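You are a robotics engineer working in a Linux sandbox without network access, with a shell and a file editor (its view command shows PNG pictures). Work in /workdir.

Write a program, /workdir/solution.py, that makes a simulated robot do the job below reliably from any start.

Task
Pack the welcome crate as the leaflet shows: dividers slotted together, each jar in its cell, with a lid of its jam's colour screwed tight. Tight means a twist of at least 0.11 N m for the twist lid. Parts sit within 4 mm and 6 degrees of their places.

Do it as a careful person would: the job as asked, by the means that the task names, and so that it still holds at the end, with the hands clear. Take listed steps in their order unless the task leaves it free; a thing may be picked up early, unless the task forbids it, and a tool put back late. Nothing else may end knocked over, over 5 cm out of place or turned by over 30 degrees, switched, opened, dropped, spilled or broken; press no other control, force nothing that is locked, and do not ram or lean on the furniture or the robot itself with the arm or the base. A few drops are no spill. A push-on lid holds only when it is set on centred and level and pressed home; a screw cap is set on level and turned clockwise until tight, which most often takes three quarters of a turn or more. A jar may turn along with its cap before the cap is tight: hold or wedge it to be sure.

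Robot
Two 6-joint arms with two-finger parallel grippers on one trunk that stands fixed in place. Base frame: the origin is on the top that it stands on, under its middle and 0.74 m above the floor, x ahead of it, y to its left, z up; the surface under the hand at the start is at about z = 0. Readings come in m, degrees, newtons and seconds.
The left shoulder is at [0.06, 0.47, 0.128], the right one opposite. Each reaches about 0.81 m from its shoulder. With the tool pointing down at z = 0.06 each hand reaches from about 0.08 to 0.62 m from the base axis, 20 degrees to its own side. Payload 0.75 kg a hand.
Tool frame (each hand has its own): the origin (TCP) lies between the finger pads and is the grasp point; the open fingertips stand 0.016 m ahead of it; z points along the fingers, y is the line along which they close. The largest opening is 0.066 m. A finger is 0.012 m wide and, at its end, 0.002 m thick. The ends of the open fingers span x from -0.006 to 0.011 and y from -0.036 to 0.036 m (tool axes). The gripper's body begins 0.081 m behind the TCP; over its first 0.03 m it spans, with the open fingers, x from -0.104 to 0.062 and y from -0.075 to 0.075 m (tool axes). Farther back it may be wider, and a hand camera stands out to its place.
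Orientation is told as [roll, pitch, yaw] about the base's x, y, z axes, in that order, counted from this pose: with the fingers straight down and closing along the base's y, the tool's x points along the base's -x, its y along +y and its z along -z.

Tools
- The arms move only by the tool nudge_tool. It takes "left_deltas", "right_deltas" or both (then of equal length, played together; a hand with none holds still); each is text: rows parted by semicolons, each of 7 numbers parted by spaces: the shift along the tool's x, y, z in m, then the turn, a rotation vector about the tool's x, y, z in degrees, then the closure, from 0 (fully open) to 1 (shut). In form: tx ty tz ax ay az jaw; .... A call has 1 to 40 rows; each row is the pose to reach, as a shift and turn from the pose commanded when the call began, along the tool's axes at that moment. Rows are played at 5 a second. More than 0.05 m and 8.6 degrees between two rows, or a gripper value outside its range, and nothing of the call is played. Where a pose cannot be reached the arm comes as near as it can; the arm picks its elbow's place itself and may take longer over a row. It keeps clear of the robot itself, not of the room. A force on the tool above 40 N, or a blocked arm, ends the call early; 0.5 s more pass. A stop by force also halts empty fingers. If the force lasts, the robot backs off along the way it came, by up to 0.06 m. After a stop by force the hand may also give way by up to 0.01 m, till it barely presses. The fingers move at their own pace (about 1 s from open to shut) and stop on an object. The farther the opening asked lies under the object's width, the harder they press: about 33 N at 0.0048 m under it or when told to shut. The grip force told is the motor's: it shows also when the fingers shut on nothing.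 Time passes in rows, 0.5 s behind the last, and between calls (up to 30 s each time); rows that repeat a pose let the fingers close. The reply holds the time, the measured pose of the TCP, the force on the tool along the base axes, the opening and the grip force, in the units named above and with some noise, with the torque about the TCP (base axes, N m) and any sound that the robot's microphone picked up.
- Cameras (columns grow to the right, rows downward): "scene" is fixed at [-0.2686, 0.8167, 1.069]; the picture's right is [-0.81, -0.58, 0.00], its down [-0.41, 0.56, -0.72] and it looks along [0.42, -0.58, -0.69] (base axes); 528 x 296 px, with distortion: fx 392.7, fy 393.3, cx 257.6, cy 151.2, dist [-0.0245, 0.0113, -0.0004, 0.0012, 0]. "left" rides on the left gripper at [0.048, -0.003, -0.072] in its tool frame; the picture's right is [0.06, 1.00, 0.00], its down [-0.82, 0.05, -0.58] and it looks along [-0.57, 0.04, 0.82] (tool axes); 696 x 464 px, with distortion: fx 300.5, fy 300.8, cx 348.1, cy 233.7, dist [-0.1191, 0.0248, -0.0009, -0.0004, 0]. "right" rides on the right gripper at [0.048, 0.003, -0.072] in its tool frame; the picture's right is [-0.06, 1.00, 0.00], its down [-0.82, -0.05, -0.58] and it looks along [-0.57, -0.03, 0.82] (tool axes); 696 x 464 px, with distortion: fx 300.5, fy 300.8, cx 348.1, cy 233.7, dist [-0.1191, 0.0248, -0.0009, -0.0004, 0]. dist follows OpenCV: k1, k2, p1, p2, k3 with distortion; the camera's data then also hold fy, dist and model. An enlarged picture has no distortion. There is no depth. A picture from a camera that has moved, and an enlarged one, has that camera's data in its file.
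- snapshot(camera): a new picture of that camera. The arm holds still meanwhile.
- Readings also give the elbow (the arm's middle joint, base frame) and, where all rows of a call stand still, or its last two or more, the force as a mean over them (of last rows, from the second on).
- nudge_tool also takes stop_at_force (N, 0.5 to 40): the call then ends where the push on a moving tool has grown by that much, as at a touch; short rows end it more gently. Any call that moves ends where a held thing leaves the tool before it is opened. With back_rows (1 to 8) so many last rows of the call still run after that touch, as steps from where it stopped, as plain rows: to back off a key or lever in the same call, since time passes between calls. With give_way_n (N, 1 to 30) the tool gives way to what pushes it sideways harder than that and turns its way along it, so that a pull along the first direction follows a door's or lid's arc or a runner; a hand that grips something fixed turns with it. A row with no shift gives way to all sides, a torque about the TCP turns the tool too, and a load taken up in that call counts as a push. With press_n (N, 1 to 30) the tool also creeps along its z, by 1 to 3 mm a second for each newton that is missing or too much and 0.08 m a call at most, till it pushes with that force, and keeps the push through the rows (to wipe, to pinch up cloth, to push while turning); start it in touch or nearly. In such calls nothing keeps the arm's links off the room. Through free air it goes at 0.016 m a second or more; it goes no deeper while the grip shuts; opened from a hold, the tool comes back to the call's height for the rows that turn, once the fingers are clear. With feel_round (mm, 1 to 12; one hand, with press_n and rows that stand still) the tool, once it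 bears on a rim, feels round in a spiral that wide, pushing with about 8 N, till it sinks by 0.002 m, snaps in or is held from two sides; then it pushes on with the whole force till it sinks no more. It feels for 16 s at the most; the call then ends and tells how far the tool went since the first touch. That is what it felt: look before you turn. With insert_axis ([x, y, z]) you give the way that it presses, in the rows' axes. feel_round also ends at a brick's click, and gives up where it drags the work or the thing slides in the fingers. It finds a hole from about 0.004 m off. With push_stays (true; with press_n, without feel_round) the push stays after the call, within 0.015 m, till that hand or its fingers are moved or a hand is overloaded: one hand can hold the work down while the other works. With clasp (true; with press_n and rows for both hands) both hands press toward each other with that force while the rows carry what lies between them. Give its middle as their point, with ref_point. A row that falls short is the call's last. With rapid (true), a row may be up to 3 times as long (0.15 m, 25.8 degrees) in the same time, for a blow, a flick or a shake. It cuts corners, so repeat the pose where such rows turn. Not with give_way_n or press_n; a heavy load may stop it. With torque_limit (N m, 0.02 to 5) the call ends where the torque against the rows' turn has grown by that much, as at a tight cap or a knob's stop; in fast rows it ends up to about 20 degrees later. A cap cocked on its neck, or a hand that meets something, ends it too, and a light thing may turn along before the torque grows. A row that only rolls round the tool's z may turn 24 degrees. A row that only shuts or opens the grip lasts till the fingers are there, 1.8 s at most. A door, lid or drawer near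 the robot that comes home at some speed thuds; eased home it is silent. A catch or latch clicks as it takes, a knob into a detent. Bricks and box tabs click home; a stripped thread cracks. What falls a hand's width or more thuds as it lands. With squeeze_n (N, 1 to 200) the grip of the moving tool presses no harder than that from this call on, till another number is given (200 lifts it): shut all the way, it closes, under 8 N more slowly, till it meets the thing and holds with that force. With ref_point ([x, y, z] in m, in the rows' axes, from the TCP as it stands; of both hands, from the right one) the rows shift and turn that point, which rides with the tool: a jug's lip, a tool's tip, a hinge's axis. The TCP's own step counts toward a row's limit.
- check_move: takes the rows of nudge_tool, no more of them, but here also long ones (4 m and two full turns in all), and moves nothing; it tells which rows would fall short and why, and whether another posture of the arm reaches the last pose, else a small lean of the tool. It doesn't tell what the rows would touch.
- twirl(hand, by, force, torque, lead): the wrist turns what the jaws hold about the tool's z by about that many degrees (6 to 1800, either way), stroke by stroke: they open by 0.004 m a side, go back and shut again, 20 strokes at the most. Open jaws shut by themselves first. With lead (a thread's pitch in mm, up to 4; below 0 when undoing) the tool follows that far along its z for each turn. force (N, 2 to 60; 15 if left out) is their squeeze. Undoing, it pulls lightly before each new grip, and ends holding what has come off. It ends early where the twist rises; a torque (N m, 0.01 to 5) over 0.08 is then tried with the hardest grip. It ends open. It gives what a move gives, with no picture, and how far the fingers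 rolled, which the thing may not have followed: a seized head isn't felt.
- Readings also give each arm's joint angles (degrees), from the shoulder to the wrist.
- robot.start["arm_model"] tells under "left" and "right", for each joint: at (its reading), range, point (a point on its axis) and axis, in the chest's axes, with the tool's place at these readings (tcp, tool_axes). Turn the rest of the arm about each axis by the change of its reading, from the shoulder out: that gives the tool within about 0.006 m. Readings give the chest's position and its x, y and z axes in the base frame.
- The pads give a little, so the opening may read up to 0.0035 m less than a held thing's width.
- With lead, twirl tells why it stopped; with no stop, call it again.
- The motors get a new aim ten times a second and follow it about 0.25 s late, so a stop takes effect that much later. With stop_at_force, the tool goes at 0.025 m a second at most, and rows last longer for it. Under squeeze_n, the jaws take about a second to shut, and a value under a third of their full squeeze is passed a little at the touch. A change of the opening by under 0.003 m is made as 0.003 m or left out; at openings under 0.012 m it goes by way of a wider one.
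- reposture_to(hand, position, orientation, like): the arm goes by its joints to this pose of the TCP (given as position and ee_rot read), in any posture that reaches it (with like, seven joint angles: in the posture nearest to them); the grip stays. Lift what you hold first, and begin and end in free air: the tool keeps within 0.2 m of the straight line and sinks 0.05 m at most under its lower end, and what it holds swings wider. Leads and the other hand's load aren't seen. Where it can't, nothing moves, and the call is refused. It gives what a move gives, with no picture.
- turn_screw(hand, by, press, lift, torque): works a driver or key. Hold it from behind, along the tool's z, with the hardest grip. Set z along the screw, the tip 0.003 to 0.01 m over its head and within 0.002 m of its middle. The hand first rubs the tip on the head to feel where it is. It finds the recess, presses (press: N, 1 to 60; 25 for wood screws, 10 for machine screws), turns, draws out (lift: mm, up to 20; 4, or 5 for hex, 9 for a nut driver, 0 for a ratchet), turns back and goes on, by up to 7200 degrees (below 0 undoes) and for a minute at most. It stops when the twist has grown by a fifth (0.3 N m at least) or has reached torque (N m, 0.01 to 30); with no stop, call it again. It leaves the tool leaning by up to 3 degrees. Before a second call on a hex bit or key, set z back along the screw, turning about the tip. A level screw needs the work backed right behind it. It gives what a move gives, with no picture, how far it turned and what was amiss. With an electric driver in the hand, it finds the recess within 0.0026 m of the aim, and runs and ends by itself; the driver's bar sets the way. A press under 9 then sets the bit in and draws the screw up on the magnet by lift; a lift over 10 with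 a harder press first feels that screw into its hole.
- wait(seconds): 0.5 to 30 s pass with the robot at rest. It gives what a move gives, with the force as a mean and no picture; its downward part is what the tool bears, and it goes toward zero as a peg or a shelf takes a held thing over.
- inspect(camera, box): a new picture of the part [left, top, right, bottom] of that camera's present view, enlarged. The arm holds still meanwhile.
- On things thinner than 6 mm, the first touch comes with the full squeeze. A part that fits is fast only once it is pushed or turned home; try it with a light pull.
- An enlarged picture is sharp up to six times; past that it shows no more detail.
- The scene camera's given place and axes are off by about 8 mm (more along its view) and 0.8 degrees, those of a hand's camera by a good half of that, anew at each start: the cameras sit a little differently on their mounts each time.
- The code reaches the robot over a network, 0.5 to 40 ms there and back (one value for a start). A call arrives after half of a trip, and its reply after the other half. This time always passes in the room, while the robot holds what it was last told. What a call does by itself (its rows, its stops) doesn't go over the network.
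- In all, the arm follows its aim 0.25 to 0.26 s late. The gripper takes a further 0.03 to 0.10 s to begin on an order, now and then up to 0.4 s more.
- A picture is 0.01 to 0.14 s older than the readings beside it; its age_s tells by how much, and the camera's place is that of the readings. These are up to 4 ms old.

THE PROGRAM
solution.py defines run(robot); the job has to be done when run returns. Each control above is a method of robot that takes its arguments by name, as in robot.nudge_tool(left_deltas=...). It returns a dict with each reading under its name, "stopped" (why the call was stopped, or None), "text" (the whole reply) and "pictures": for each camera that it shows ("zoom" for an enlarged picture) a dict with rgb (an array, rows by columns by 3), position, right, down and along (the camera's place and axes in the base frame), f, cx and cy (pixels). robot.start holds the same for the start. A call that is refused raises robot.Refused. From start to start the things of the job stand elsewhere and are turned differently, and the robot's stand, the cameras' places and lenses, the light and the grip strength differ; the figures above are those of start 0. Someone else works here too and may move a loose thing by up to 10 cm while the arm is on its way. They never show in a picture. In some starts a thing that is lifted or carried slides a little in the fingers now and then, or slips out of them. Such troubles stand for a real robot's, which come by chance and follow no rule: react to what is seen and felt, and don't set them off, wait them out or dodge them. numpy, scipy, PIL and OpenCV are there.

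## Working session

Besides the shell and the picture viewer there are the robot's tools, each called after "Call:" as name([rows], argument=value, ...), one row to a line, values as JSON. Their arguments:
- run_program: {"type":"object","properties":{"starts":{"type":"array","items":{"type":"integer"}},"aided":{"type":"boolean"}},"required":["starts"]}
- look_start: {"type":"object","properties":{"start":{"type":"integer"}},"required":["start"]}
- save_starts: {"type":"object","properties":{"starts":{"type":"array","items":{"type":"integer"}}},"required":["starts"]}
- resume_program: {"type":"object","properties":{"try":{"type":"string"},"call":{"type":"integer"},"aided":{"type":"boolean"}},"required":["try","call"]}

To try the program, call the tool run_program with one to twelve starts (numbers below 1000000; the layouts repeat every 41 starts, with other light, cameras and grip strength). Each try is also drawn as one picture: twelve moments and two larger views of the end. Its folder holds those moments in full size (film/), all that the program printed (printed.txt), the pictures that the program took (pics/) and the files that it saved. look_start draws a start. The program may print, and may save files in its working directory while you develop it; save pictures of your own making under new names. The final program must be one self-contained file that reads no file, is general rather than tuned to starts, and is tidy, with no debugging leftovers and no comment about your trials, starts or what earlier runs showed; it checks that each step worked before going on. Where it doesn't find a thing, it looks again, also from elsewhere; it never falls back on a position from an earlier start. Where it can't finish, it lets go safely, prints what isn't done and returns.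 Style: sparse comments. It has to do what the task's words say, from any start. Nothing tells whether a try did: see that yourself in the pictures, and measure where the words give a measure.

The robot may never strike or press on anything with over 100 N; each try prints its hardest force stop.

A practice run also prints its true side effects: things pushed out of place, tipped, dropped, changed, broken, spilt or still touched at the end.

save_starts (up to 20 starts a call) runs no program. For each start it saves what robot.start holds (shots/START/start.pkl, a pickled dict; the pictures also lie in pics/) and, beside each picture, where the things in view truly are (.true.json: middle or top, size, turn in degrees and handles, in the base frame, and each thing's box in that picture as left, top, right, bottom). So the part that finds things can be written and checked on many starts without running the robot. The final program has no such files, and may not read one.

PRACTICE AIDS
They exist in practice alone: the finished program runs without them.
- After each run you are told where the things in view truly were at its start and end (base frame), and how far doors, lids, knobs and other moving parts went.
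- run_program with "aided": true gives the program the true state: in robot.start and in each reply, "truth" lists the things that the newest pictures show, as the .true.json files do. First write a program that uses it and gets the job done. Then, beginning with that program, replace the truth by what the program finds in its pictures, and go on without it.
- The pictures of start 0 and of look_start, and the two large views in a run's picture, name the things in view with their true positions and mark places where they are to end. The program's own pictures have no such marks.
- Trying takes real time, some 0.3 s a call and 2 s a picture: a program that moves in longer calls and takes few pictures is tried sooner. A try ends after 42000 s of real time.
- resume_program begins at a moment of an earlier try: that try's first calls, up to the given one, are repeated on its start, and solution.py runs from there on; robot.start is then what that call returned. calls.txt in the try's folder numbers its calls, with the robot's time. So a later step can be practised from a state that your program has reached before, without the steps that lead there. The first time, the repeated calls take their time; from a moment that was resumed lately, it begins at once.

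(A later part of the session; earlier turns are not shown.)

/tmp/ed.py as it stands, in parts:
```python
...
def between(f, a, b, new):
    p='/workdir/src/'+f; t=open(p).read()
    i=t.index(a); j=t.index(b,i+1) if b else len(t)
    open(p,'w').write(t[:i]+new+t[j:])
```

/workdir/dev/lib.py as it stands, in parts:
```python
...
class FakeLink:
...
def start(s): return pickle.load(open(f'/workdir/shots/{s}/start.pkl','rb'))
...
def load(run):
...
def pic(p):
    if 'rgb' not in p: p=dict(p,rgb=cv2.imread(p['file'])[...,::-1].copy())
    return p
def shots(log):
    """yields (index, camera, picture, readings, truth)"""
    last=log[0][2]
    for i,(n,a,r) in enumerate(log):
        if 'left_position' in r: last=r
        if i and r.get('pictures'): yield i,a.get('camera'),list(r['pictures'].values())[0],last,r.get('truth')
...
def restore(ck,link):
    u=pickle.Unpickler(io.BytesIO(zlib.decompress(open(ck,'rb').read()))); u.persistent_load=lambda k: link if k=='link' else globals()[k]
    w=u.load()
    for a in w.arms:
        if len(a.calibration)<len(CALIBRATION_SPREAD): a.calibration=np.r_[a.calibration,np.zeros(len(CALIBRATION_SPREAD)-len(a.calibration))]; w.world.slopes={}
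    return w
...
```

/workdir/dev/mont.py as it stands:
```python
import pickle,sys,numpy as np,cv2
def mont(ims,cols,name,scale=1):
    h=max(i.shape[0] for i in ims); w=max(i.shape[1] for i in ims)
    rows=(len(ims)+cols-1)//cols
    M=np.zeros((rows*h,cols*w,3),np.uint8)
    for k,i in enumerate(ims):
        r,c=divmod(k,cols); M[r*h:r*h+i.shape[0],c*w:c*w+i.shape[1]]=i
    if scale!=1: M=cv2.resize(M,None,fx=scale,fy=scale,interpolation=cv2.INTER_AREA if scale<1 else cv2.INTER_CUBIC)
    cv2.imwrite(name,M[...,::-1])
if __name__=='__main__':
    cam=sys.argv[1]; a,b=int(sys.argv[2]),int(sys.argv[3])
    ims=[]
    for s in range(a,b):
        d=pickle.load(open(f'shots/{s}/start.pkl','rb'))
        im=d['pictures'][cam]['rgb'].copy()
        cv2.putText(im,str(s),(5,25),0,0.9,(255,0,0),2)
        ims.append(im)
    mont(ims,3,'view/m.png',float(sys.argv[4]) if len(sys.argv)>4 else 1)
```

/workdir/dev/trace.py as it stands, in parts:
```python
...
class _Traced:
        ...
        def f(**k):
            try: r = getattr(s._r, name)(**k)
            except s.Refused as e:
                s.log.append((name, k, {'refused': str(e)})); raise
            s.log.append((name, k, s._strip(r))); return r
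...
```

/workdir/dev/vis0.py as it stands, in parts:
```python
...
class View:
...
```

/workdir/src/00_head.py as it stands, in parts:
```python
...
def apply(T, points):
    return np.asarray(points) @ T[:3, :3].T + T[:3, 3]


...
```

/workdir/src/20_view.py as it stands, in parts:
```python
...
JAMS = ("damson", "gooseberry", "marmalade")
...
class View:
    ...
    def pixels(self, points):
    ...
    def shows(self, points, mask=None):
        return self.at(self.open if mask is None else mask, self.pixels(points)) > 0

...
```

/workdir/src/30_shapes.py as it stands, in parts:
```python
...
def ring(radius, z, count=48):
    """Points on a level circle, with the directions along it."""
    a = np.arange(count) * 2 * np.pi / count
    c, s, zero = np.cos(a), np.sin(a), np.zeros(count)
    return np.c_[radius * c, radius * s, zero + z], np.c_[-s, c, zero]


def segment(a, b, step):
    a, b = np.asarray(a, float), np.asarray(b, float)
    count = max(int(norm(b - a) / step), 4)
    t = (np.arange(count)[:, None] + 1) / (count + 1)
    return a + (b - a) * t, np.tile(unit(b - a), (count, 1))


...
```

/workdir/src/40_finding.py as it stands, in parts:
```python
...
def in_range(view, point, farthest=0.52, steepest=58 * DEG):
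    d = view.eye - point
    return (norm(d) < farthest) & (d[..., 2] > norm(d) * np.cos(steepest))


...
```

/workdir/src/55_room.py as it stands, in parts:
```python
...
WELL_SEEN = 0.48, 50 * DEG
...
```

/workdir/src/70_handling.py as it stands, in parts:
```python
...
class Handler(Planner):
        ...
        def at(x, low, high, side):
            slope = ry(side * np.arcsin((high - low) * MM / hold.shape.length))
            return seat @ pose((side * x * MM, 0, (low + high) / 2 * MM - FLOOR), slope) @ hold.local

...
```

```bash
cd /workdir && ls runs/034_start46 | head -30; head -40 runs/034_start46/notes.txt | cut -c1-200; cat dev/m7.py; cat > dev/n1.py <<'E'
from lib import *
log=load('034_start46')
cks=sorted(glob.glob('/workdir/runs/034_start46/ck*.ck'),key=lambda f:int(f.split('ck')[1][:-1]))
w=restore(cks[1],FakeLink(log[0][2]))
for t in w.world.things: print(t.kind,t.colour,t.place*1e3,len(t.sightings))
seen={}
for n,a,r in log:
    for t in r.get('truth') or []: seen[t['name']]=t
for k,t in seen.items(): print(k,t['centre'],t['yaw'])
E
cd dev && python n1.py
```

```text
calls.txt
ck1030.ck
ck155.ck
ck265.ck
ck375.ck
ck45.ck
ck483.ck
ck591.ck
ck700.ck
ck812.ck
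ck920.ck
film
film.png
log.pkl
notes.txt
pics
printed.txt
solution.py
[45] leaflet 0.64143234 [0.66 0.05] [array([0.02, 0.12]), array([0.14, 0.39])]
[45] ===== long divider t 75.7
[50] search left [0.31 0.72 0.25] 8.758166864796173
[55] search right [ 0.41 -0.56  0.25] 6.114915403945321
[60] search left [0.4  0.81 0.25] 4.984395443510026
[65] search right [ 0.23 -0.64  0.25] 2.607613756963233
[70] search left [0.31 0.72 0.25] 2.1198898802373796
[75] search right [ 0.3  -0.05  0.25] 1.448893936431312
[81] search left [0.52 0.59 0.25] 1.361380425551182
[84] search left [0.23 0.64 0.25] 0.7566058056910923
[89] search right [ 0.31 -0.72  0.25] 0.734518862181706
[92] search right [ 0.29 -0.41  0.25] 0.5815034843327046
[97] search left [0.52 0.59 0.25] 0.4670584415384352
[102] search right [ 0.24 -0.16  0.25] 0.3530194437512441
[105] search right [ 0.42 -0.47  0.25] 23.989999463781714
[110] search left [0.42 0.47 0.25] 23.11999948322773
[115] search right [ 0.3  -0.05  0.25] 19.105930239065657
[120] search left [0.18 0.26 0.25] 13.801196502540696
[125] search right [ 0.41 -0.56  0.25] 12.697369619394678
[130] search left [0.52 0.59 0.25] 6.807521874825818
[135] search right [ 0.3  -0.05  0.25] 6.357199943298816
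[139] search right [ 0.29 -0.53  0.25] 6.248864158761199
[144] search left [0.4  0.81 0.25] 5.324716043863241
[147] search left [0.31 0.72 0.25] 3.735158791281744
[152] search right [ 0.24 -0.16  0.25] 2.306290953638114
[155] search right [ 0.48 -0.23  0.25] 1.6990149788701128
[155] TROUBLE long divider not found: marmalade lid
[155] ===== long divider t 347.1
[160] search left [0.31 0.72 0.25] 1.4919684064924261
[165] search right [ 0.31 -0.72  0.25] 1.210013960243911
[168] search right [ 0.3  -0.47  0.25] 0.8124687202175322
[173] search left [0.52 0.59 0.25] 0.7481518144614403
[176] search left [0.24 0.16 0.25] 0.7124860904169013
[179] search left [0.4  0.81 0.25] 0.4739878367208519
[182] search left [0.23 0.64 0.25] 0.3719737628605598
[188] search right [ 0.31 -0.22  0.25] 0.2343535961964259
[193] search left [0.31 0.72 0.25] 0.17647130216483914
[198] search right [ 0.23 -0.3   0.25] 0.12115272241401376
[201] search right [ 0.31 -0.72  0.25] 0.09750305240600847
[206] search left [0.4  0.81 0.25] 0.09392204371603347
from lib import *
# crops of all pictures that show a true point: run x y z from to
run=sys.argv[1]; P=np.array(list(map(float,sys.argv[2:5]))); a,b=map(int,sys.argv[5:7]); r=int(sys.argv[7]) if len(sys.argv)>7 else 70
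log=load(run); L=FakeLink(log[0][2]); cks=sorted(glob.glob(f'/workdir/runs/{run}/ck*.ck'),key=lambda f:int(f.split('ck')[-2][:-1]))
w=restore([c for c in cks if int(c.split('ck')[-2][:-1])<=a][-1],L); ims=[]
for i,c,p,last,tr in shots(log):
    if a<=i<=b and len(ims)<18:
        L.last=last; arm=w.arms[c=='right']; arm.empty(); v=View(pic(p),arm)
        if v.shows([P])[0] and in_range(v,P):
            im=crop(v.rgb,v.pixels(P),r,2); cv2.putText(im,f'{i}',(5,20),0,.6,(255,255,0),2); ims.append(im)
mont(ims,6,'/workdir/view/m.png')
jar damson [286.83 421.24   0.  ] 3
crate wood [386.04  35.19   0.  ] 3
jar damson [444.12 171.21   0.  ] 4
jar gooseberry [216.49  76.22   0.  ] 10
lid gooseberry [114.57 -62.28   0.  ] 5
jar gooseberry [231.17 176.75   0.  ] 4
lid damson [ 266.36 -104.66    0.  ] 13
jar marmalade [323.93 293.69   0.  ] 2
jar marmalade [ 58.33 244.74   0.  ] 1
lid damson [ 242.23 -436.35    0.  ] 6
rack brown [ 455.77 -330.92    0.  ] 2
lid gooseberry [ 464.52 -186.46    0.  ] 6
welcome crate [0.383, 0.032, 0.023] 169.0
long divider [0.49, -0.339, 0.027] -97.0
short divider [0.411, -0.329, 0.027] -97.0
small damson jam jar [0.287, 0.418, 0.033] 43.0
small gooseberry jam jar [0.229, 0.175, 0.033] 40.0
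small marmalade jar [0.058, 0.244, 0.033] -30.0
twist lid [0.317, -0.316, 0.006] -23.0
```

```bash
cd /workdir/dev && python m7.py 034_start46 0.32 -0.315 0.006 45 400 100 && cp ../view/m.png ../view/m1.png
```

```text
(no output)
```

View /workdir/view/m1.png

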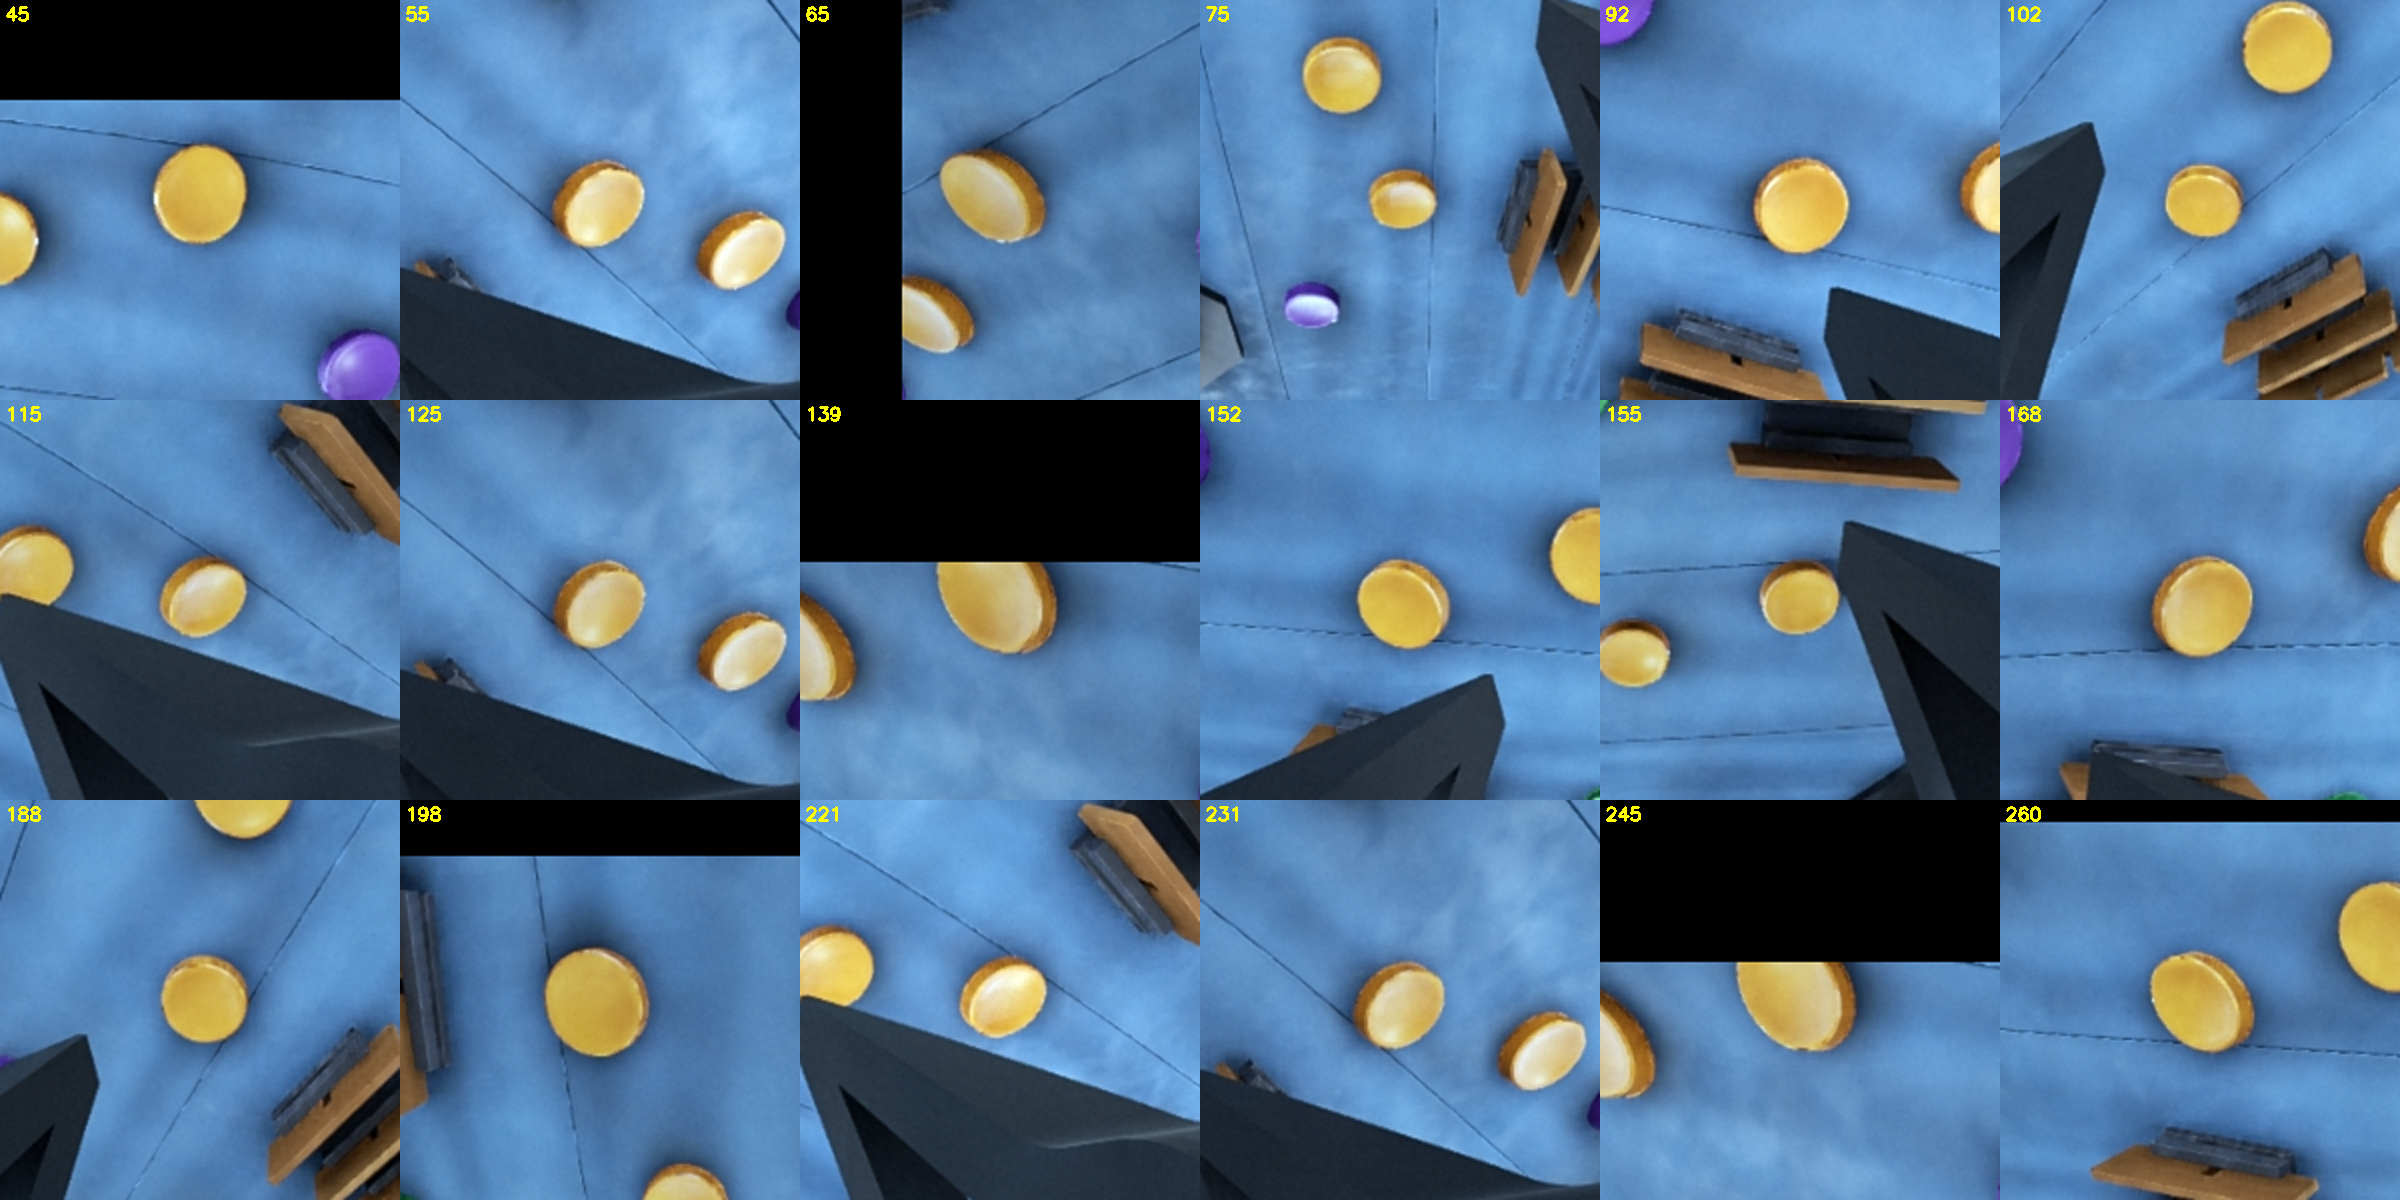

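```bash
cd /workdir/dev && cat > n2.py <<'E'
from lib import *
for d in sorted(glob.glob('/workdir/runs/03[24]_*')):
    log=load(d); L=FakeLink(log[0][2])
    cks=sorted(glob.glob(d+'/ck*.ck'),key=lambda f:int(f.split('/ck')[1][:-3]))
    w=restore(cks[0],L); n=int(cks[0].split('/ck')[1][:-3])
    things=[(t.kind,t.colour,t.place) for t in w.world.things if t.kind=='lid']
    if '46' in d[-2:]: things+=[('lid','marmalade',np.array([.32,-.315,0])),('lid','marmalade',np.array([.283,-.205,0]))]
    S={}
    for i,c,p,last,tr in shots(log):
        if i>n: break
        L.last=last; arm=w.arms[c=='right']; v=View(pic(p),arm)
        for k,col,P in things:
            pts=np.r_[ring(.008,.012)[0],ring(.016,.012)[0]]+P
            if v.shows(pts).all() and in_range(v,P,*WELL_SEEN):
                S.setdefault(col,[]).append(np.median(v.at(v.hsv,v.pixels(pts)),0))
        m=(v.hsv[...,0]>170)&(v.hsv[...,0]<250)&(v.open>0)
        S.setdefault('table',[]).append(np.median(v.hsv[m],0))
    print(d[-11:],' | '.join('%s h%3.0f-%3.0f s%.2f-%.2f v%.2f-%.2f'%(k[:3],*np.array([np.min(S[k],0),np.max(S[k],0)]).T.ravel()) for k in ('table',)+JAMS if k in S))
E
python n2.py
```

```text
/032_start0 tab h209-215 s0.35-0.44 v0.49-0.69 | dam h268-270 s0.53-0.63 v0.56-0.68 | goo h133-136 s0.53-0.61 v0.49-0.57 | mar h 30- 34 s0.74-0.80 v0.73-0.84
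032_start25 tab h210-213 s0.21-0.43 v0.45-0.68 | dam h271-279 s0.44-0.57 v0.49-0.66 | goo h128-130 s0.53-0.58 v0.42-0.57 | mar h 32- 36 s0.69-0.75 v0.77-0.89
032_start27 tab h213-214 s0.32-0.42 v0.50-0.67 | dam h279-286 s0.45-0.60 v0.57-0.68 | goo h122-125 s0.44-0.49 v0.54-0.67 | mar h 32- 35 s0.58-0.76 v0.82-0.96
032_start28 tab h213-216 s0.19-0.53 v0.48-0.78 | dam h263-267 s0.51-0.66 v0.55-0.60 | goo h137-138 s0.56-0.58 v0.51-0.54 | mar h 29- 34 s0.42-0.72 v0.74-0.85
/032_start3 tab h214-221 s0.08-0.47 v0.61-0.74 | dam h266-269 s0.58-0.64 v0.68-0.76 | goo h140-146 s0.45-0.54 v0.70-0.73 | mar h 34- 37 s0.56-0.69 v0.89-1.00
032_start30 tab h205-213 s0.27-0.35 v0.62-0.76 | dam h277-279 s0.53-0.55 v0.67-0.71 | goo h127-130 s0.49-0.54 v0.66-0.72 | mar h 35- 40 s0.68-0.70 v0.85-0.90
032_start31 tab h214-217 s0.44-0.49 v0.47-0.69 | dam h264-268 s0.63-0.65 v0.52-0.59 | goo h139-147 s0.40-0.55 v0.50-0.67 | mar h 32- 33 s0.71-0.77 v0.69-0.79
032_start33 tab h214-215 s0.30-0.41 v0.46-0.64 | dam h278-282 s0.52-0.58 v0.56-0.66 | goo h123-128 s0.47-0.54 v0.60-0.69 | mar h 26- 27 s0.76-0.78 v0.91-0.92
032_start34 tab h211-213 s0.42-0.46 v0.52-0.70 | dam h265-268 s0.63-0.65 v0.53-0.59 | goo h130-138 s0.37-0.57 v0.58-0.74 | mar h 33- 36 s0.72-0.75 v0.85-0.94
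032_start35 tab h213-215 s0.36-0.44 v0.51-0.81 | dam h277-277 s0.58-0.60 v0.53-0.63 | goo h125-133 s0.45-0.59 v0.44-0.64 | mar h 31- 35 s0.69-0.74 v0.83-0.96
032_start39 tab h209-215 s0.30-0.49 v0.60-0.81 | dam h266-268 s0.56-0.64 v0.65-0.70 | goo h136-142 s0.38-0.56 v0.59-0.73 | mar h 33- 35 s0.69-0.75 v0.84-0.91
/032_start9 tab h211-213 s0.29-0.52 v0.46-0.73 | dam h261-275 s0.56-0.63 v0.52-0.57 | goo h127-141 s0.42-0.59 v0.48-0.66 | mar h 31- 31 s0.77-0.78 v0.84-0.87
034_start42 tab h210-217 s0.38-0.46 v0.60-0.85 | dam h266-269 s0.43-0.56 v0.71-0.82 | goo h140-148 s0.30-0.55 v0.61-0.72 | mar h 38- 39 s0.65-0.65 v0.89-0.91
034_start43 tab h215-217 s0.21-0.44 v0.50-0.77 | dam h265-270 s0.56-0.65 v0.53-0.58 | goo h134-135 s0.53-0.57 v0.50-0.56 | mar h 32- 33 s0.74-0.77 v0.74-0.78
034_start46 tab h209-211 s0.37-0.53 v0.65-0.90 | dam h256-268 s0.53-0.61 v0.73-0.89 | goo h141-149 s0.48-0.62 v0.67-0.79 | mar h 45- 47 s0.60-0.64 v0.82-0.86
034_start47 tab h211-214 s0.13-0.46 v0.48-0.87 | dam h270-271 s0.53-0.63 v0.55-0.57 | goo h133-135 s0.53-0.57 v0.49-0.59 | mar h 33- 35 s0.61-0.77 v0.74-0.91
034_start48 tab h214-215 s0.40-0.47 v0.46-0.77 | dam h271-274 s0.59-0.60 v0.46-0.59 | goo h126-136 s0.43-0.54 v0.52-0.64 | mar h 30- 31 s0.77-0.80 v0.75-0.83
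034_start49 tab h212-217 s0.24-0.47 v0.54-0.77 | dam h272-273 s0.56-0.57 v0.61-0.66 | goo h136-147 s0.47-0.54 v0.59-0.71 | mar h 39- 39 s0.63-0.63 v0.88-0.88
034_start51 tab h212-213 s0.37-0.45 v0.49-0.70 | dam h268-275 s0.44-0.60 v0.59-0.69 | goo h122-134 s0.40-0.59 v0.53-0.62 | mar h 33- 34 s0.75-0.79 v0.78-0.89
034_start52 tab h213-216 s0.24-0.48 v0.55-0.67 | dam h262-263 s0.55-0.62 v0.61-0.63 | goo h139-144 s0.53-0.60 v0.54-0.59 | mar h 33- 36 s0.70-0.73 v0.74-0.78
034_start53 tab h212-214 s0.28-0.43 v0.54-0.67 | dam h268-269 s0.58-0.61 v0.60-0.62 | goo h134-136 s0.55-0.58 v0.53-0.58 | mar h 33- 34 s0.72-0.74 v0.81-0.86
034_start65 tab h208-211 s0.22-0.45 v0.61-0.76 | dam h266-272 s0.56-0.60 v0.66-0.73 | goo h133-142 s0.42-0.58 v0.63-0.77 | mar h 39- 41 s0.65-0.71 v0.87-0.99
034_start71 tab h214-216 s0.16-0.47 v0.50-0.87 | dam h267-269 s0.63-0.65 v0.54-0.61 | goo h135-138 s0.55-0.60 v0.47-0.58 | mar h 29- 32 s0.67-0.76 v0.76-0.85
034_start79 tab h213-216 s0.27-0.47 v0.58-0.78 | dam h266-266 s0.63-0.63 v0.70-0.72 | goo h140-140 s0.55-0.58 v0.61-0.66 | mar h 31- 35 s0.60-0.71 v0.84-0.89
```

```bash
cd /workdir/dev && cat > n3.py <<'E'
from lib import *
for d in sorted(glob.glob('/workdir/runs/03[24]_*')):
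    log=load(d); L=FakeLink(log[0][2])
    cks=sorted(glob.glob(d+'/ck*.ck'),key=lambda f:int(f.split('/ck')[1][:-3]))
    w=restore(cks[0],L); n=int(cks[0].split('/ck')[1][:-3])
    S={}
    for i,c,p,last,tr in shots(log):
        if i>n: break
        L.last=last; arm=w.arms[c=='right']; v=View(pic(p),arm)
        for t in w.world.things:
            if t.kind=='jar': pts=ring(.007,.06)[0]
            elif t.kind=='crate': pts=np.concatenate([segment((-.09,y,.046),(.09,y,.046),.005)[0] for y in (-.063,.063)])
            elif t.kind=='rack': pts=np.concatenate([segment((-.055,y,.046),(.055,y,.046),.005)[0] for y in (-.04,0,.04)])
            else: continue
            pts=apply(t.pose,pts)
            if v.shows(pts).all() and in_range(v,t.place,*WELL_SEEN):
                S.setdefault(t.colour,[]).append(np.median(v.at(v.hsv,v.pixels(pts)),0))
    print(d[-2:],'|'.join('%s %3.0f-%3.0f %.2f-%.2f %.2f-%.2f'%(k[:3],*np.array([np.min(S[k],0),np.max(S[k],0)]).T.ravel()) for k in JAMS+('wood','brown') if k in S))
E
python n3.py
```

```text
t0 dam 301-310 0.43-0.59 0.25-0.37|goo  65- 70 0.63-0.72 0.36-0.59|mar  25- 26 0.81-0.82 0.74-0.79|woo  48- 48 0.27-0.27 0.92-0.92|bro  27- 27 0.55-0.55 0.54-0.64
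25 dam 294-297 0.49-0.76 0.23-0.27|goo  69- 70 0.49-0.70 0.55-0.62|mar  25- 28 0.83-0.91 0.69-0.78|bro  25- 25 0.59-0.59 0.57-0.57
27 dam 297-306 0.53-0.67 0.25-0.31|goo  62- 69 0.14-0.69 0.52-0.69|mar  27- 30 0.27-0.81 0.76-0.89|bro  24- 24 0.61-0.61 0.66-0.66
28 dam 276-289 0.51-0.74 0.20-0.28|goo  74- 78 0.59-0.70 0.48-0.53|mar  10- 26 0.33-0.91 0.66-0.77|woo  41- 41 0.24-0.25 0.70-0.73|bro  25- 25 0.56-0.56 0.49-0.49
t3 dam 284-346 0.17-0.76 0.25-0.70|goo  68- 73 0.59-0.71 0.48-0.57|mar  25- 27 0.74-0.92 0.72-0.83|woo  36- 36 0.23-0.23 0.88-0.88|bro  23- 24 0.49-0.53 0.61-0.70
30 dam 302-309 0.31-0.44 0.47-0.62|goo  64- 69 0.32-0.67 0.67-0.85|mar  33- 36 0.71-0.77 0.86-0.89|bro  29- 29 0.51-0.51 0.72-0.72
31 dam  73-285 0.00-0.62 0.28-0.97|goo  72- 95 0.39-0.68 0.43-0.61|mar  24-353 0.31-0.87 0.69-0.75|woo  39- 39 0.23-0.23 0.73-0.73
33 dam 285-298 0.58-0.64 0.21-0.26|goo  64- 67 0.66-0.71 0.41-0.65|mar  22- 25 0.82-0.92 0.77-0.90|bro  23- 23 0.61-0.61 0.65-0.65
34 dam 275-287 0.58-0.77 0.22-0.29|goo  68- 73 0.39-0.65 0.54-0.64|mar  24- 26 0.80-0.84 0.64-0.69|bro  25- 25 0.53-0.53 0.56-0.56
35 dam 285-297 0.52-0.69 0.25-0.32|goo  68- 82 0.36-0.72 0.54-0.65|mar  24- 29 0.64-0.86 0.78-0.91
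39 dam 233-280 0.17-0.68 0.31-0.79|goo  65- 74 0.19-0.70 0.51-0.77|mar  21- 28 0.57-0.84 0.70-0.80|woo  38- 38 0.24-0.24 0.86-0.86|bro  25- 25 0.51-0.54 0.59-0.61
t9 dam 269-278 0.38-0.63 0.27-0.29|goo  69- 77 0.63-0.71 0.49-0.52|mar  28- 30 0.81-0.82 0.65-0.66|bro  25- 25 0.57-0.60 0.54-0.56
42 dam 281-292 0.41-0.71 0.29-0.40|goo  71- 78 0.49-0.63 0.56-0.68|mar  28- 30 0.69-0.74 0.70-0.77|bro  25- 25 0.49-0.49 0.62-0.62
43 dam 281-306 0.46-0.72 0.24-0.30|goo  57- 68 0.28-0.71 0.49-0.82|mar  20- 27 0.64-0.90 0.72-0.84|bro  24- 24 0.52-0.57 0.51-0.52
46 dam 279-285 0.52-0.69 0.34-0.38|goo  71- 87 0.49-0.70 0.60-0.67|mar  31- 32 0.76-0.84 0.77-0.80|bro  32- 32 0.43-0.44 0.62-0.65
47 dam 286-300 0.55-0.73 0.18-0.26|goo  77- 78 0.58-0.59 0.56-0.60|mar  24- 30 0.58-0.85 0.75-0.84|woo  41- 44 0.24-0.30 0.71-0.85|bro  26- 26 0.57-0.59 0.50-0.53
48 dam 287-298 0.44-0.74 0.26-0.31|goo  72- 76 0.61-0.64 0.53-0.58|mar  26- 28 0.56-0.88 0.75-0.87|woo  38- 38 0.34-0.34 0.89-0.89|bro  24- 24 0.59-0.59 0.52-0.52
49 dam 269-281 0.59-0.80 0.30-0.38|goo  69- 71 0.26-0.65 0.63-0.82|mar  24- 29 0.74-0.84 0.68-0.80|woo  32- 32 0.24-0.24 0.83-0.85
51 dam 285-293 0.59-0.63 0.31-0.33|goo  71- 77 0.60-0.66 0.43-0.62|mar  22- 25 0.80-0.86 0.62-0.68|bro  25- 26 0.55-0.59 0.53-0.58
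52 dam 277-285 0.57-0.65 0.28-0.31|goo  68- 71 0.47-0.68 0.55-0.64|mar   9- 27 0.33-0.87 0.66-0.78|bro  26- 26 0.51-0.51 0.52-0.52
53 dam 292-297 0.45-0.69 0.25-0.32|goo  59- 65 0.33-0.66 0.65-0.77|mar  25- 27 0.69-0.92 0.72-0.91|bro  25- 25 0.52-0.52 0.56-0.56
65 dam 271-288 0.35-0.60 0.39-0.55|goo  69- 74 0.53-0.65 0.59-0.74|mar  26- 29 0.48-0.85 0.76-0.93|bro  27- 28 0.46-0.51 0.62-0.70
71 dam  16-318 0.22-0.52 0.30-0.76|goo  61- 70 0.54-0.72 0.49-0.62|mar  24- 25 0.80-0.87 0.77-0.87|bro  24- 24 0.55-0.55 0.54-0.54
79 dam 279-287 0.52-0.63 0.31-0.35|goo  33- 78 0.02-0.67 0.51-1.00|mar  23- 27 0.76-0.82 0.68-0.80
```

Call:
save_starts(starts=[500,501,502,503,504,505,506,507,508,509,510,511,512,513,514,515,516,517,518,519])

```text
shots/500: start.pkl, pics/000_scene.true.json, pics/000_right.true.json, pics/000_left.true.json
shots/501: start.pkl, pics/000_scene.true.json, pics/000_right.true.json, pics/000_left.true.json
shots/502: start.pkl, pics/000_scene.true.json, pics/000_right.true.json, pics/000_left.true.json
shots/503: start.pkl, pics/000_scene.true.json, pics/000_right.true.json, pics/000_left.true.json
shots/504: start.pkl, pics/000_scene.true.json, pics/000_right.true.json, pics/000_left.true.json
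shots/505: start.pkl, pics/000_scene.true.json, pics/000_right.true.json, pics/000_left.true.json
shots/506: start.pkl, pics/000_scene.true.json, pics/000_right.true.json, pics/000_left.true.json
shots/507: start.pkl, pics/000_scene.true.json, pics/000_right.true.json, pics/000_left.true.json
shots/508: start.pkl, pics/000_scene.true.json, pics/000_right.true.json, pics/000_left.true.json
shots/509: start.pkl, pics/000_scene.true.json, pics/000_right.true.json, pics/000_left.true.json
shots/510: start.pkl, pics/000_scene.true.json, pics/000_right.true.json, pics/000_left.true.json
shots/511: start.pkl, pics/000_scene.true.json, pics/000_right.true.json, pics/000_left.true.json
shots/512: start.pkl, pics/000_scene.true.json, pics/000_right.true.json, pics/000_left.true.json
shots/513: start.pkl, pics/000_scene.true.json, pics/000_right.true.json, pics/000_left.true.json
shots/514: start.pkl, pics/000_scene.true.json, pics/000_right.true.json, pics/000_left.true.json
shots/515: start.pkl, pics/000_scene.true.json, pics/000_right.true.json, pics/000_left.true.json
shots/516: start.pkl, pics/000_scene.true.json, pics/000_right.true.json, pics/000_left.true.json
shots/517: start.pkl, pics/000_scene.true.json, pics/000_right.true.json, pics/000_left.true.json
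shots/518: start.pkl, pics/000_scene.true.json, pics/000_right.true.json, pics/000_left.true.json
shots/519: start.pkl, pics/000_scene.true.json, pics/000_right.true.json, pics/000_left.true.json
```

Call:
save_starts(starts=[520,521,522,523,524,525,526,527,528,529,530,531,533,534,535,536,537,538,539,540])

```text
shots/520: start.pkl, pics/000_scene.true.json, pics/000_right.true.json, pics/000_left.true.json
shots/521: start.pkl, pics/000_scene.true.json, pics/000_right.true.json, pics/000_left.true.json
shots/522: start.pkl, pics/000_scene.true.json, pics/000_right.true.json, pics/000_left.true.json
shots/523: start.pkl, pics/000_scene.true.json, pics/000_right.true.json, pics/000_left.true.json
shots/524: start.pkl, pics/000_scene.true.json, pics/000_right.true.json, pics/000_left.true.json
shots/525: start.pkl, pics/000_scene.true.json, pics/000_right.true.json, pics/000_left.true.json
shots/526: start.pkl, pics/000_scene.true.json, pics/000_right.true.json, pics/000_left.true.json
shots/527: start.pkl, pics/000_scene.true.json, pics/000_right.true.json, pics/000_left.true.json
shots/528: start.pkl, pics/000_scene.true.json, pics/000_right.true.json, pics/000_left.true.json
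shots/529: start.pkl, pics/000_scene.true.json, pics/000_right.true.json, pics/000_left.true.json
shots/530: start.pkl, pics/000_scene.true.json, pics/000_right.true.json, pics/000_left.true.json
shots/531: start.pkl, pics/000_scene.true.json, pics/000_right.true.json, pics/000_left.true.json
shots/533: start.pkl, pics/000_scene.true.json, pics/000_right.true.json, pics/000_left.true.json
shots/534: start.pkl, pics/000_scene.true.json, pics/000_right.true.json, pics/000_left.true.json
shots/535: start.pkl, pics/000_scene.true.json, pics/000_right.true.json, pics/000_left.true.json
shots/536: start.pkl, pics/000_scene.true.json, pics/000_right.true.json, pics/000_left.true.json
shots/537: start.pkl, pics/000_scene.true.json, pics/000_right.true.json, pics/000_left.true.json
shots/538: start.pkl, pics/000_scene.true.json, pics/000_right.true.json, pics/000_left.true.json
shots/539: start.pkl, pics/000_scene.true.json, pics/000_right.true.json, pics/000_left.true.json
shots/540: start.pkl, pics/000_scene.true.json, pics/000_right.true.json, pics/000_left.true.json
```

Call:
save_starts(starts=[541,542,543,544,545,546,547,548,549,550,551,552,553,554,555,556,557,558,559,560])

```text
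shots/541: start.pkl, pics/000_scene.true.json, pics/000_right.true.json, pics/000_left.true.json
shots/542: start.pkl, pics/000_scene.true.json, pics/000_right.true.json, pics/000_left.true.json
shots/543: start.pkl, pics/000_scene.true.json, pics/000_right.true.json, pics/000_left.true.json
shots/544: start.pkl, pics/000_scene.true.json, pics/000_right.true.json, pics/000_left.true.json
shots/545: start.pkl, pics/000_scene.true.json, pics/000_right.true.json, pics/000_left.true.json
shots/546: start.pkl, pics/000_scene.true.json, pics/000_right.true.json, pics/000_left.true.json
shots/547: start.pkl, pics/000_scene.true.json, pics/000_right.true.json, pics/000_left.true.json
shots/548: start.pkl, pics/000_scene.true.json, pics/000_right.true.json, pics/000_left.true.json
shots/549: start.pkl, pics/000_scene.true.json, pics/000_right.true.json, pics/000_left.true.json
shots/550: start.pkl, pics/000_scene.true.json, pics/000_right.true.json, pics/000_left.true.json
shots/551: start.pkl, pics/000_scene.true.json, pics/000_right.true.json, pics/000_left.true.json
shots/552: start.pkl, pics/000_scene.true.json, pics/000_right.true.json, pics/000_left.true.json
shots/553: start.pkl, pics/000_scene.true.json, pics/000_right.true.json, pics/000_left.true.json
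shots/554: start.pkl, pics/000_scene.true.json, pics/000_right.true.json, pics/000_left.true.json
shots/555: start.pkl, pics/000_scene.true.json, pics/000_right.true.json, pics/000_left.true.json
shots/556: start.pkl, pics/000_scene.true.json, pics/000_right.true.json, pics/000_left.true.json
shots/557: start.pkl, pics/000_scene.true.json, pics/000_right.true.json, pics/000_left.true.json
shots/558: start.pkl, pics/000_scene.true.json, pics/000_right.true.json, pics/000_left.true.json
shots/559: start.pkl, pics/000_scene.true.json, pics/000_right.true.json, pics/000_left.true.json
shots/560: start.pkl, pics/000_scene.true.json, pics/000_right.true.json, pics/000_left.true.json
```

```bash
cd /workdir && python -c "
import json;d=json.load(open('shots/500/pics/000_right.true.json'));print(str(d)[:900])"
```

```text
{'time_s': 0.0, 'things': [{'name': 'welcome crate', 'centre': [0.285, -0.031, 0.023], 'size': [0.196, 0.134, 0.046], 'yaw': -86.0, 'tilt': 0, 'foot_top_z': [0.0, 0.046], 'box': [382, -17, 681, 149]}, {'name': 'long divider', 'centre': [0.404, -0.311, 0.027], 'size': [0.179, 0.006, 0.038], 'yaw': -119.0, 'tilt': 0, 'foot_top_z': [0.008, 0.046], 'box': [102, 127, 286, 226]}, {'name': 'short divider', 'centre': [0.369, -0.292, 0.027], 'size': [0.117, 0.006, 0.038], 'yaw': -119.0, 'tilt': 0, 'foot_top_z': [0.008, 0.046], 'box': [136, 106, 271, 185]}, {'name': 'short divider', 'centre': [0.334, -0.272, 0.027], 'size': [0.117, 0.006, 0.038], 'yaw': -119.0, 'tilt': 0, 'foot_top_z': [0.008, 0.046], 'box': [138, 65, 285, 150]}, {'name': 'small damson jam jar', 'centre': [0.379, 0.166, 0.033], 'size': [0.052, 0.052, 0.066], 'yaw': 147.0, 'tilt': 0, 'foot_top_z': [0.0, 0.066], 'box': [631, 127, 70
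```

```bash
cd /workdir/dev && cat > n4.py <<'E'
from lib import *
rows=[]
for d in sorted(glob.glob('/workdir/shots/*'),key=lambda d:int(d.split('/')[-1])):
    s=int(d.split('/')[-1]); st=start(s)
    for c in ('left','right'):
        v=View(st['pictures'][c]); h=v.hsv
        m=(h[...,0]>170)&(h[...,0]<250)&(h[...,2]>.33); m[300:]=0
        g=v.rgb.astype(np.float32).mean(-1); noise=np.median(np.abs(g-cv2.blur(g,(3,3)))[m])
        gr=np.hypot(cv2.Sobel(g,-1,1,0),cv2.Sobel(g,-1,0,1)); g2=cv2.GaussianBlur(g,(0,0),2); gr2=np.hypot(cv2.Sobel(g2,-1,1,0),cv2.Sobel(g2,-1,0,1))
        rows.append((s,c=='right',*np.median(h[m],0),noise,np.percentile(gr,99.8)/np.percentile(gr2,99.8)))
R=np.array(rows)
for k,n in enumerate(('hue','sat','val','noise','sharp')):
    o=np.argsort(R[:,k+2]); print(n,'med %.2f'%np.median(R[:,k+2]),' '.join('%d%s:%.2f'%(R[i,0],'LR'[int(R[i,1])],R[i,k+2]) for i in [*o[:6],*o[-8:]]))
print(R[R[:,0]==30]); 
log=load('034_start46')
for c in ('left','right'):
    v=View(log[0][2]['pictures'][c]); h=v.hsv; m=(h[...,0]>170)&(h[...,0]<250)&(h[...,2]>.33); m[300:]=0; print(np.median(h[m],0))
pickle.dump(R,open('R.pkl','wb'))
ims=[]
for k in range(5):
    o=np.argsort(R[:,k+2])
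    for i in (o[0],o[1],o[-2],o[-1]):
        im=start(int(R[i,0]))['pictures'][('left','right')[int(R[i,1])]]['rgb'].copy(); cv2.putText(im,'%d'%R[i,0],(5,30),0,1,(255,255,0),2); ims.append(cv2.resize(im,None,fx=.66,fy=.66,interpolation=cv2.INTER_AREA))
mont(ims,4,'/workdir/view/m.png')
E
python n4.py
```

```text
hue med 213.34 559L:203.33 30R:205.85 555L:206.60 535L:207.61 519L:208.88 15R:209.36 526R:216.35 552R:216.38 539R:216.52 3R:216.57 529R:216.64 7R:217.04 552L:217.22 26R:218.40
sat med 0.45 554R:0.28 559L:0.29 559R:0.32 14L:0.33 542R:0.33 4R:0.34 558L:0.53 538L:0.53 538R:0.53 504R:0.53 38L:0.53 9L:0.53 28L:0.53 552L:0.54
val med 0.59 19L:0.43 523L:0.46 500R:0.46 533R:0.46 520R:0.47 534R:0.47 520L:0.75 553L:0.76 28L:0.76 522L:0.76 558L:0.79 30L:0.79 519L:0.85 503L:0.85
noise med 0.63 6R:0.37 514R:0.37 543R:0.37 509R:0.37 537L:0.37 546L:0.37 525R:1.26 35L:1.26 508R:1.30 531L:1.30 541L:1.30 555R:1.30 2R:1.37 13L:1.41
sharp med 2.25 534R:1.72 17L:1.76 549L:1.76 504L:1.77 8L:1.77 22R:1.77 13R:2.75 19L:2.78 33L:2.78 525L:2.78 535L:2.78 2R:2.97 29L:3.00 502L:3.06
[[ 30.     0.   212.19   0.34   0.79   0.96   2.68]
 [ 30.     1.   205.85   0.36   0.6    0.56   1.98]]
[211.03   0.45   0.71]
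[211.05   0.55   0.77]
```

View /workdir/view/m.png

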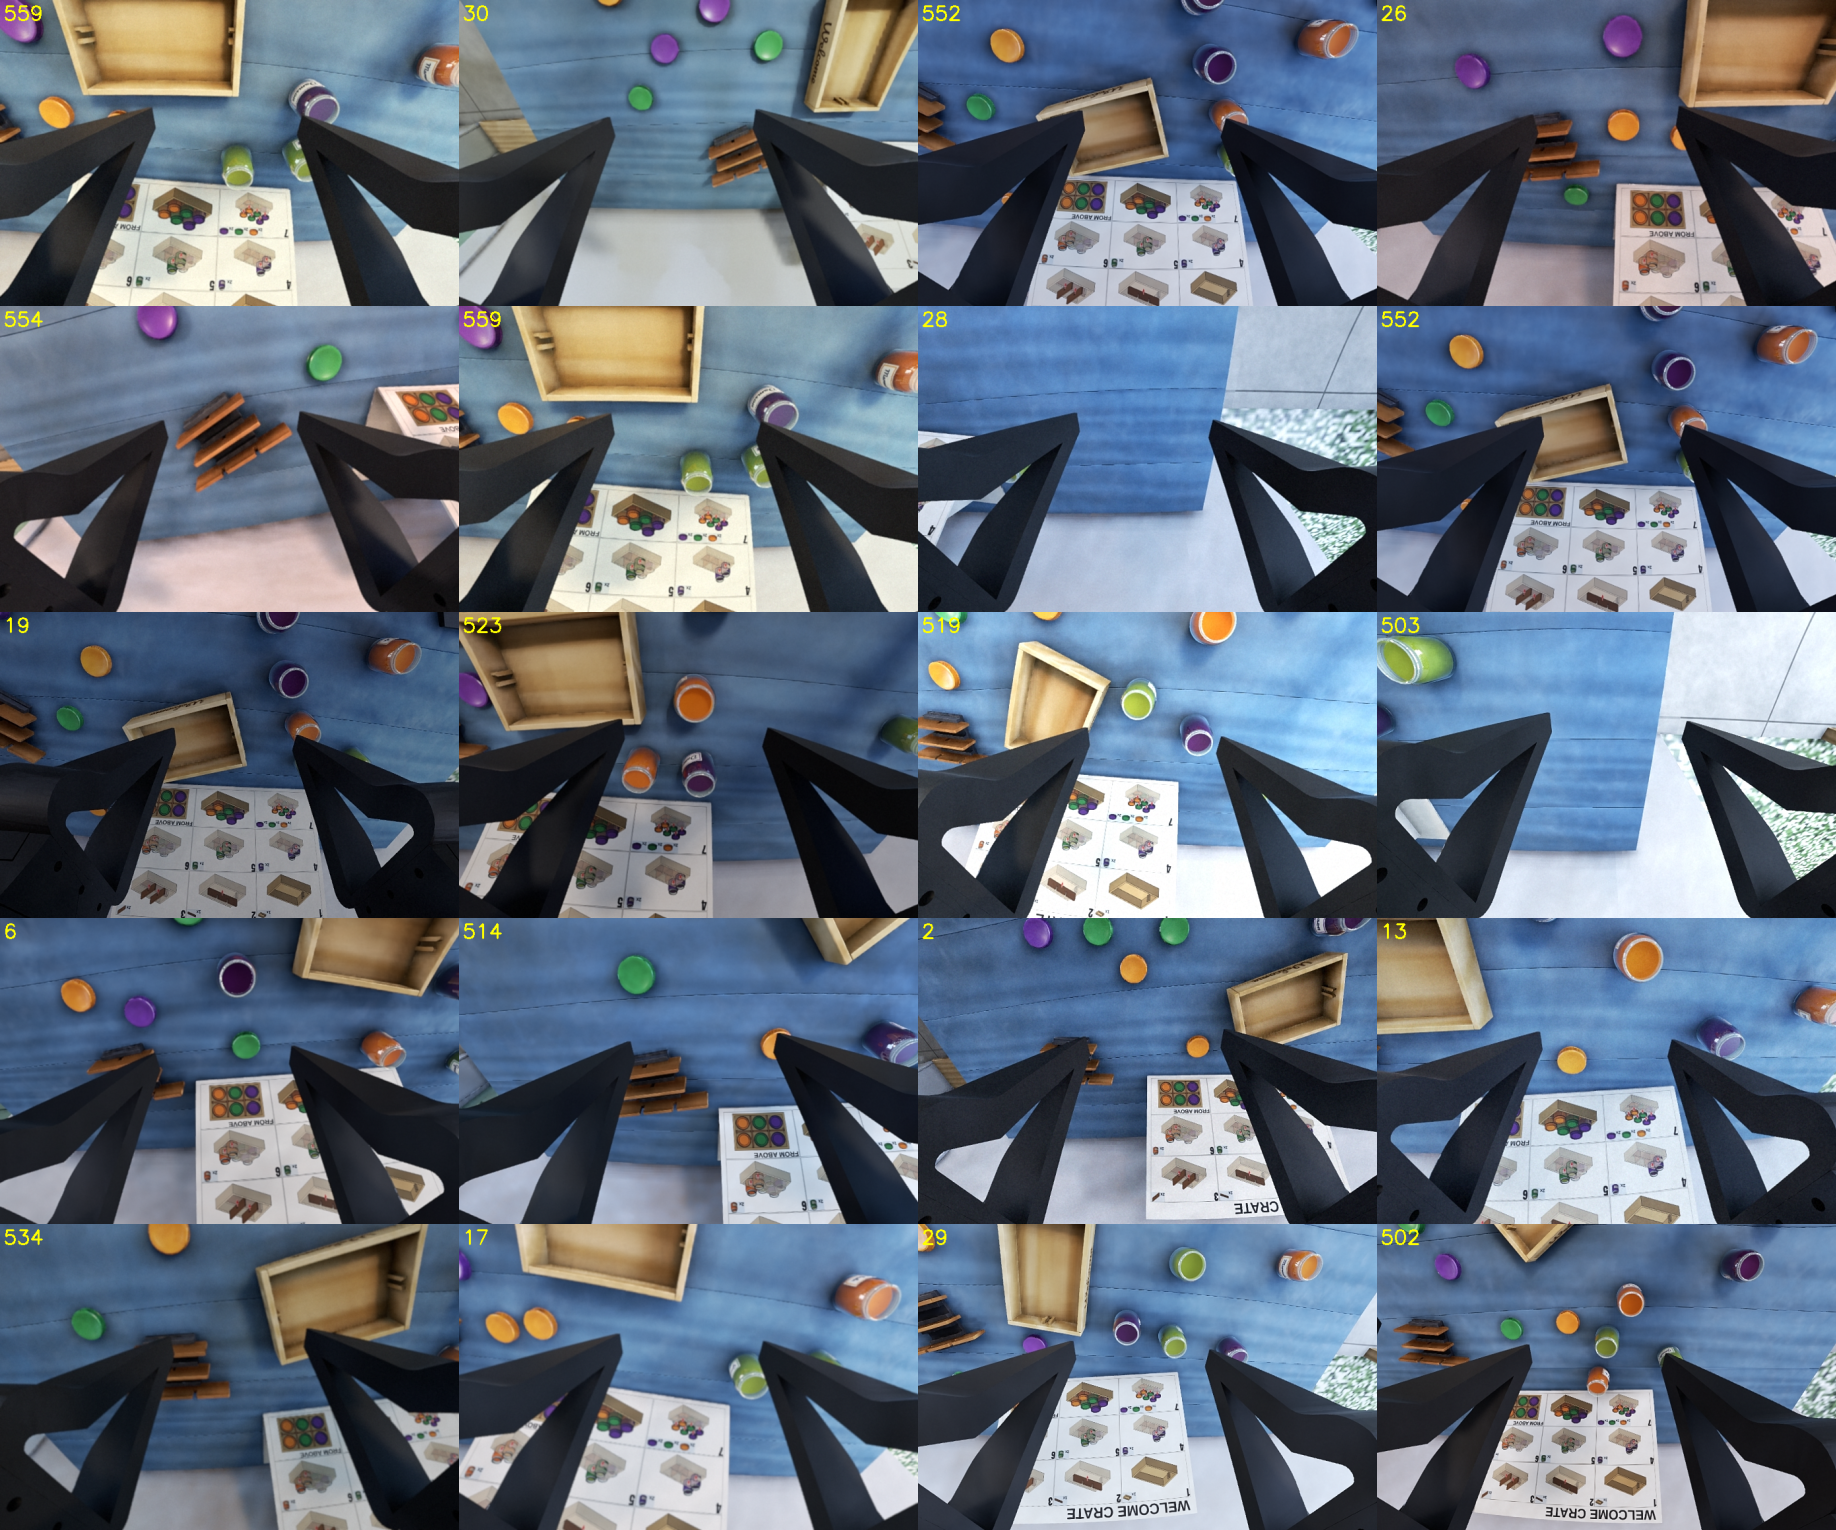

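```bash
cd /workdir && cp -r src bak/034 && cat dev/ed.py && cd dev && cat > e40.py <<'E'
from ed import *
between('20_view','COLOURS = {','JAMS =','''COLOURS = {"table": (190, 235, .19, .12, (60, 100, 150)),
           "damson": (245, 330, .3, .08, (125, 60, 175)),
           "gooseberry": (52, 172, .26, .12, (50, 150, 70)),
           "marmalade": (6, 46, .45, .3, (225, 125, 40)),
           "damson lid": (242, 315, .28, .08, (125, 60, 175)),
           "gooseberry lid": (85, 176, .22, .12, (50, 150, 70)),
           "marmalade lid": (8, 68, .4, .3, (225, 125, 40)),
           "wood": (10, 62, .13, .18, (190, 160, 110)),
           "brown": (6, 39, .33, .13, (130, 80, 40))}
''')
E
cat ed.py | head -0
```

```text
import re
def sub(f, a, b, n=1):
    p='/workdir/src/'+f; t=open(p).read()
    assert t.count(a)==n, (f, a[:60], t.count(a))
    open(p,'w').write(t.replace(a,b))
def between(f, a, b, new):
    p='/workdir/src/'+f; t=open(p).read()
    i=t.index(a); j=t.index(b,i+1) if b else len(t)
    open(p,'w').write(t[:i]+new+t[j:])
```

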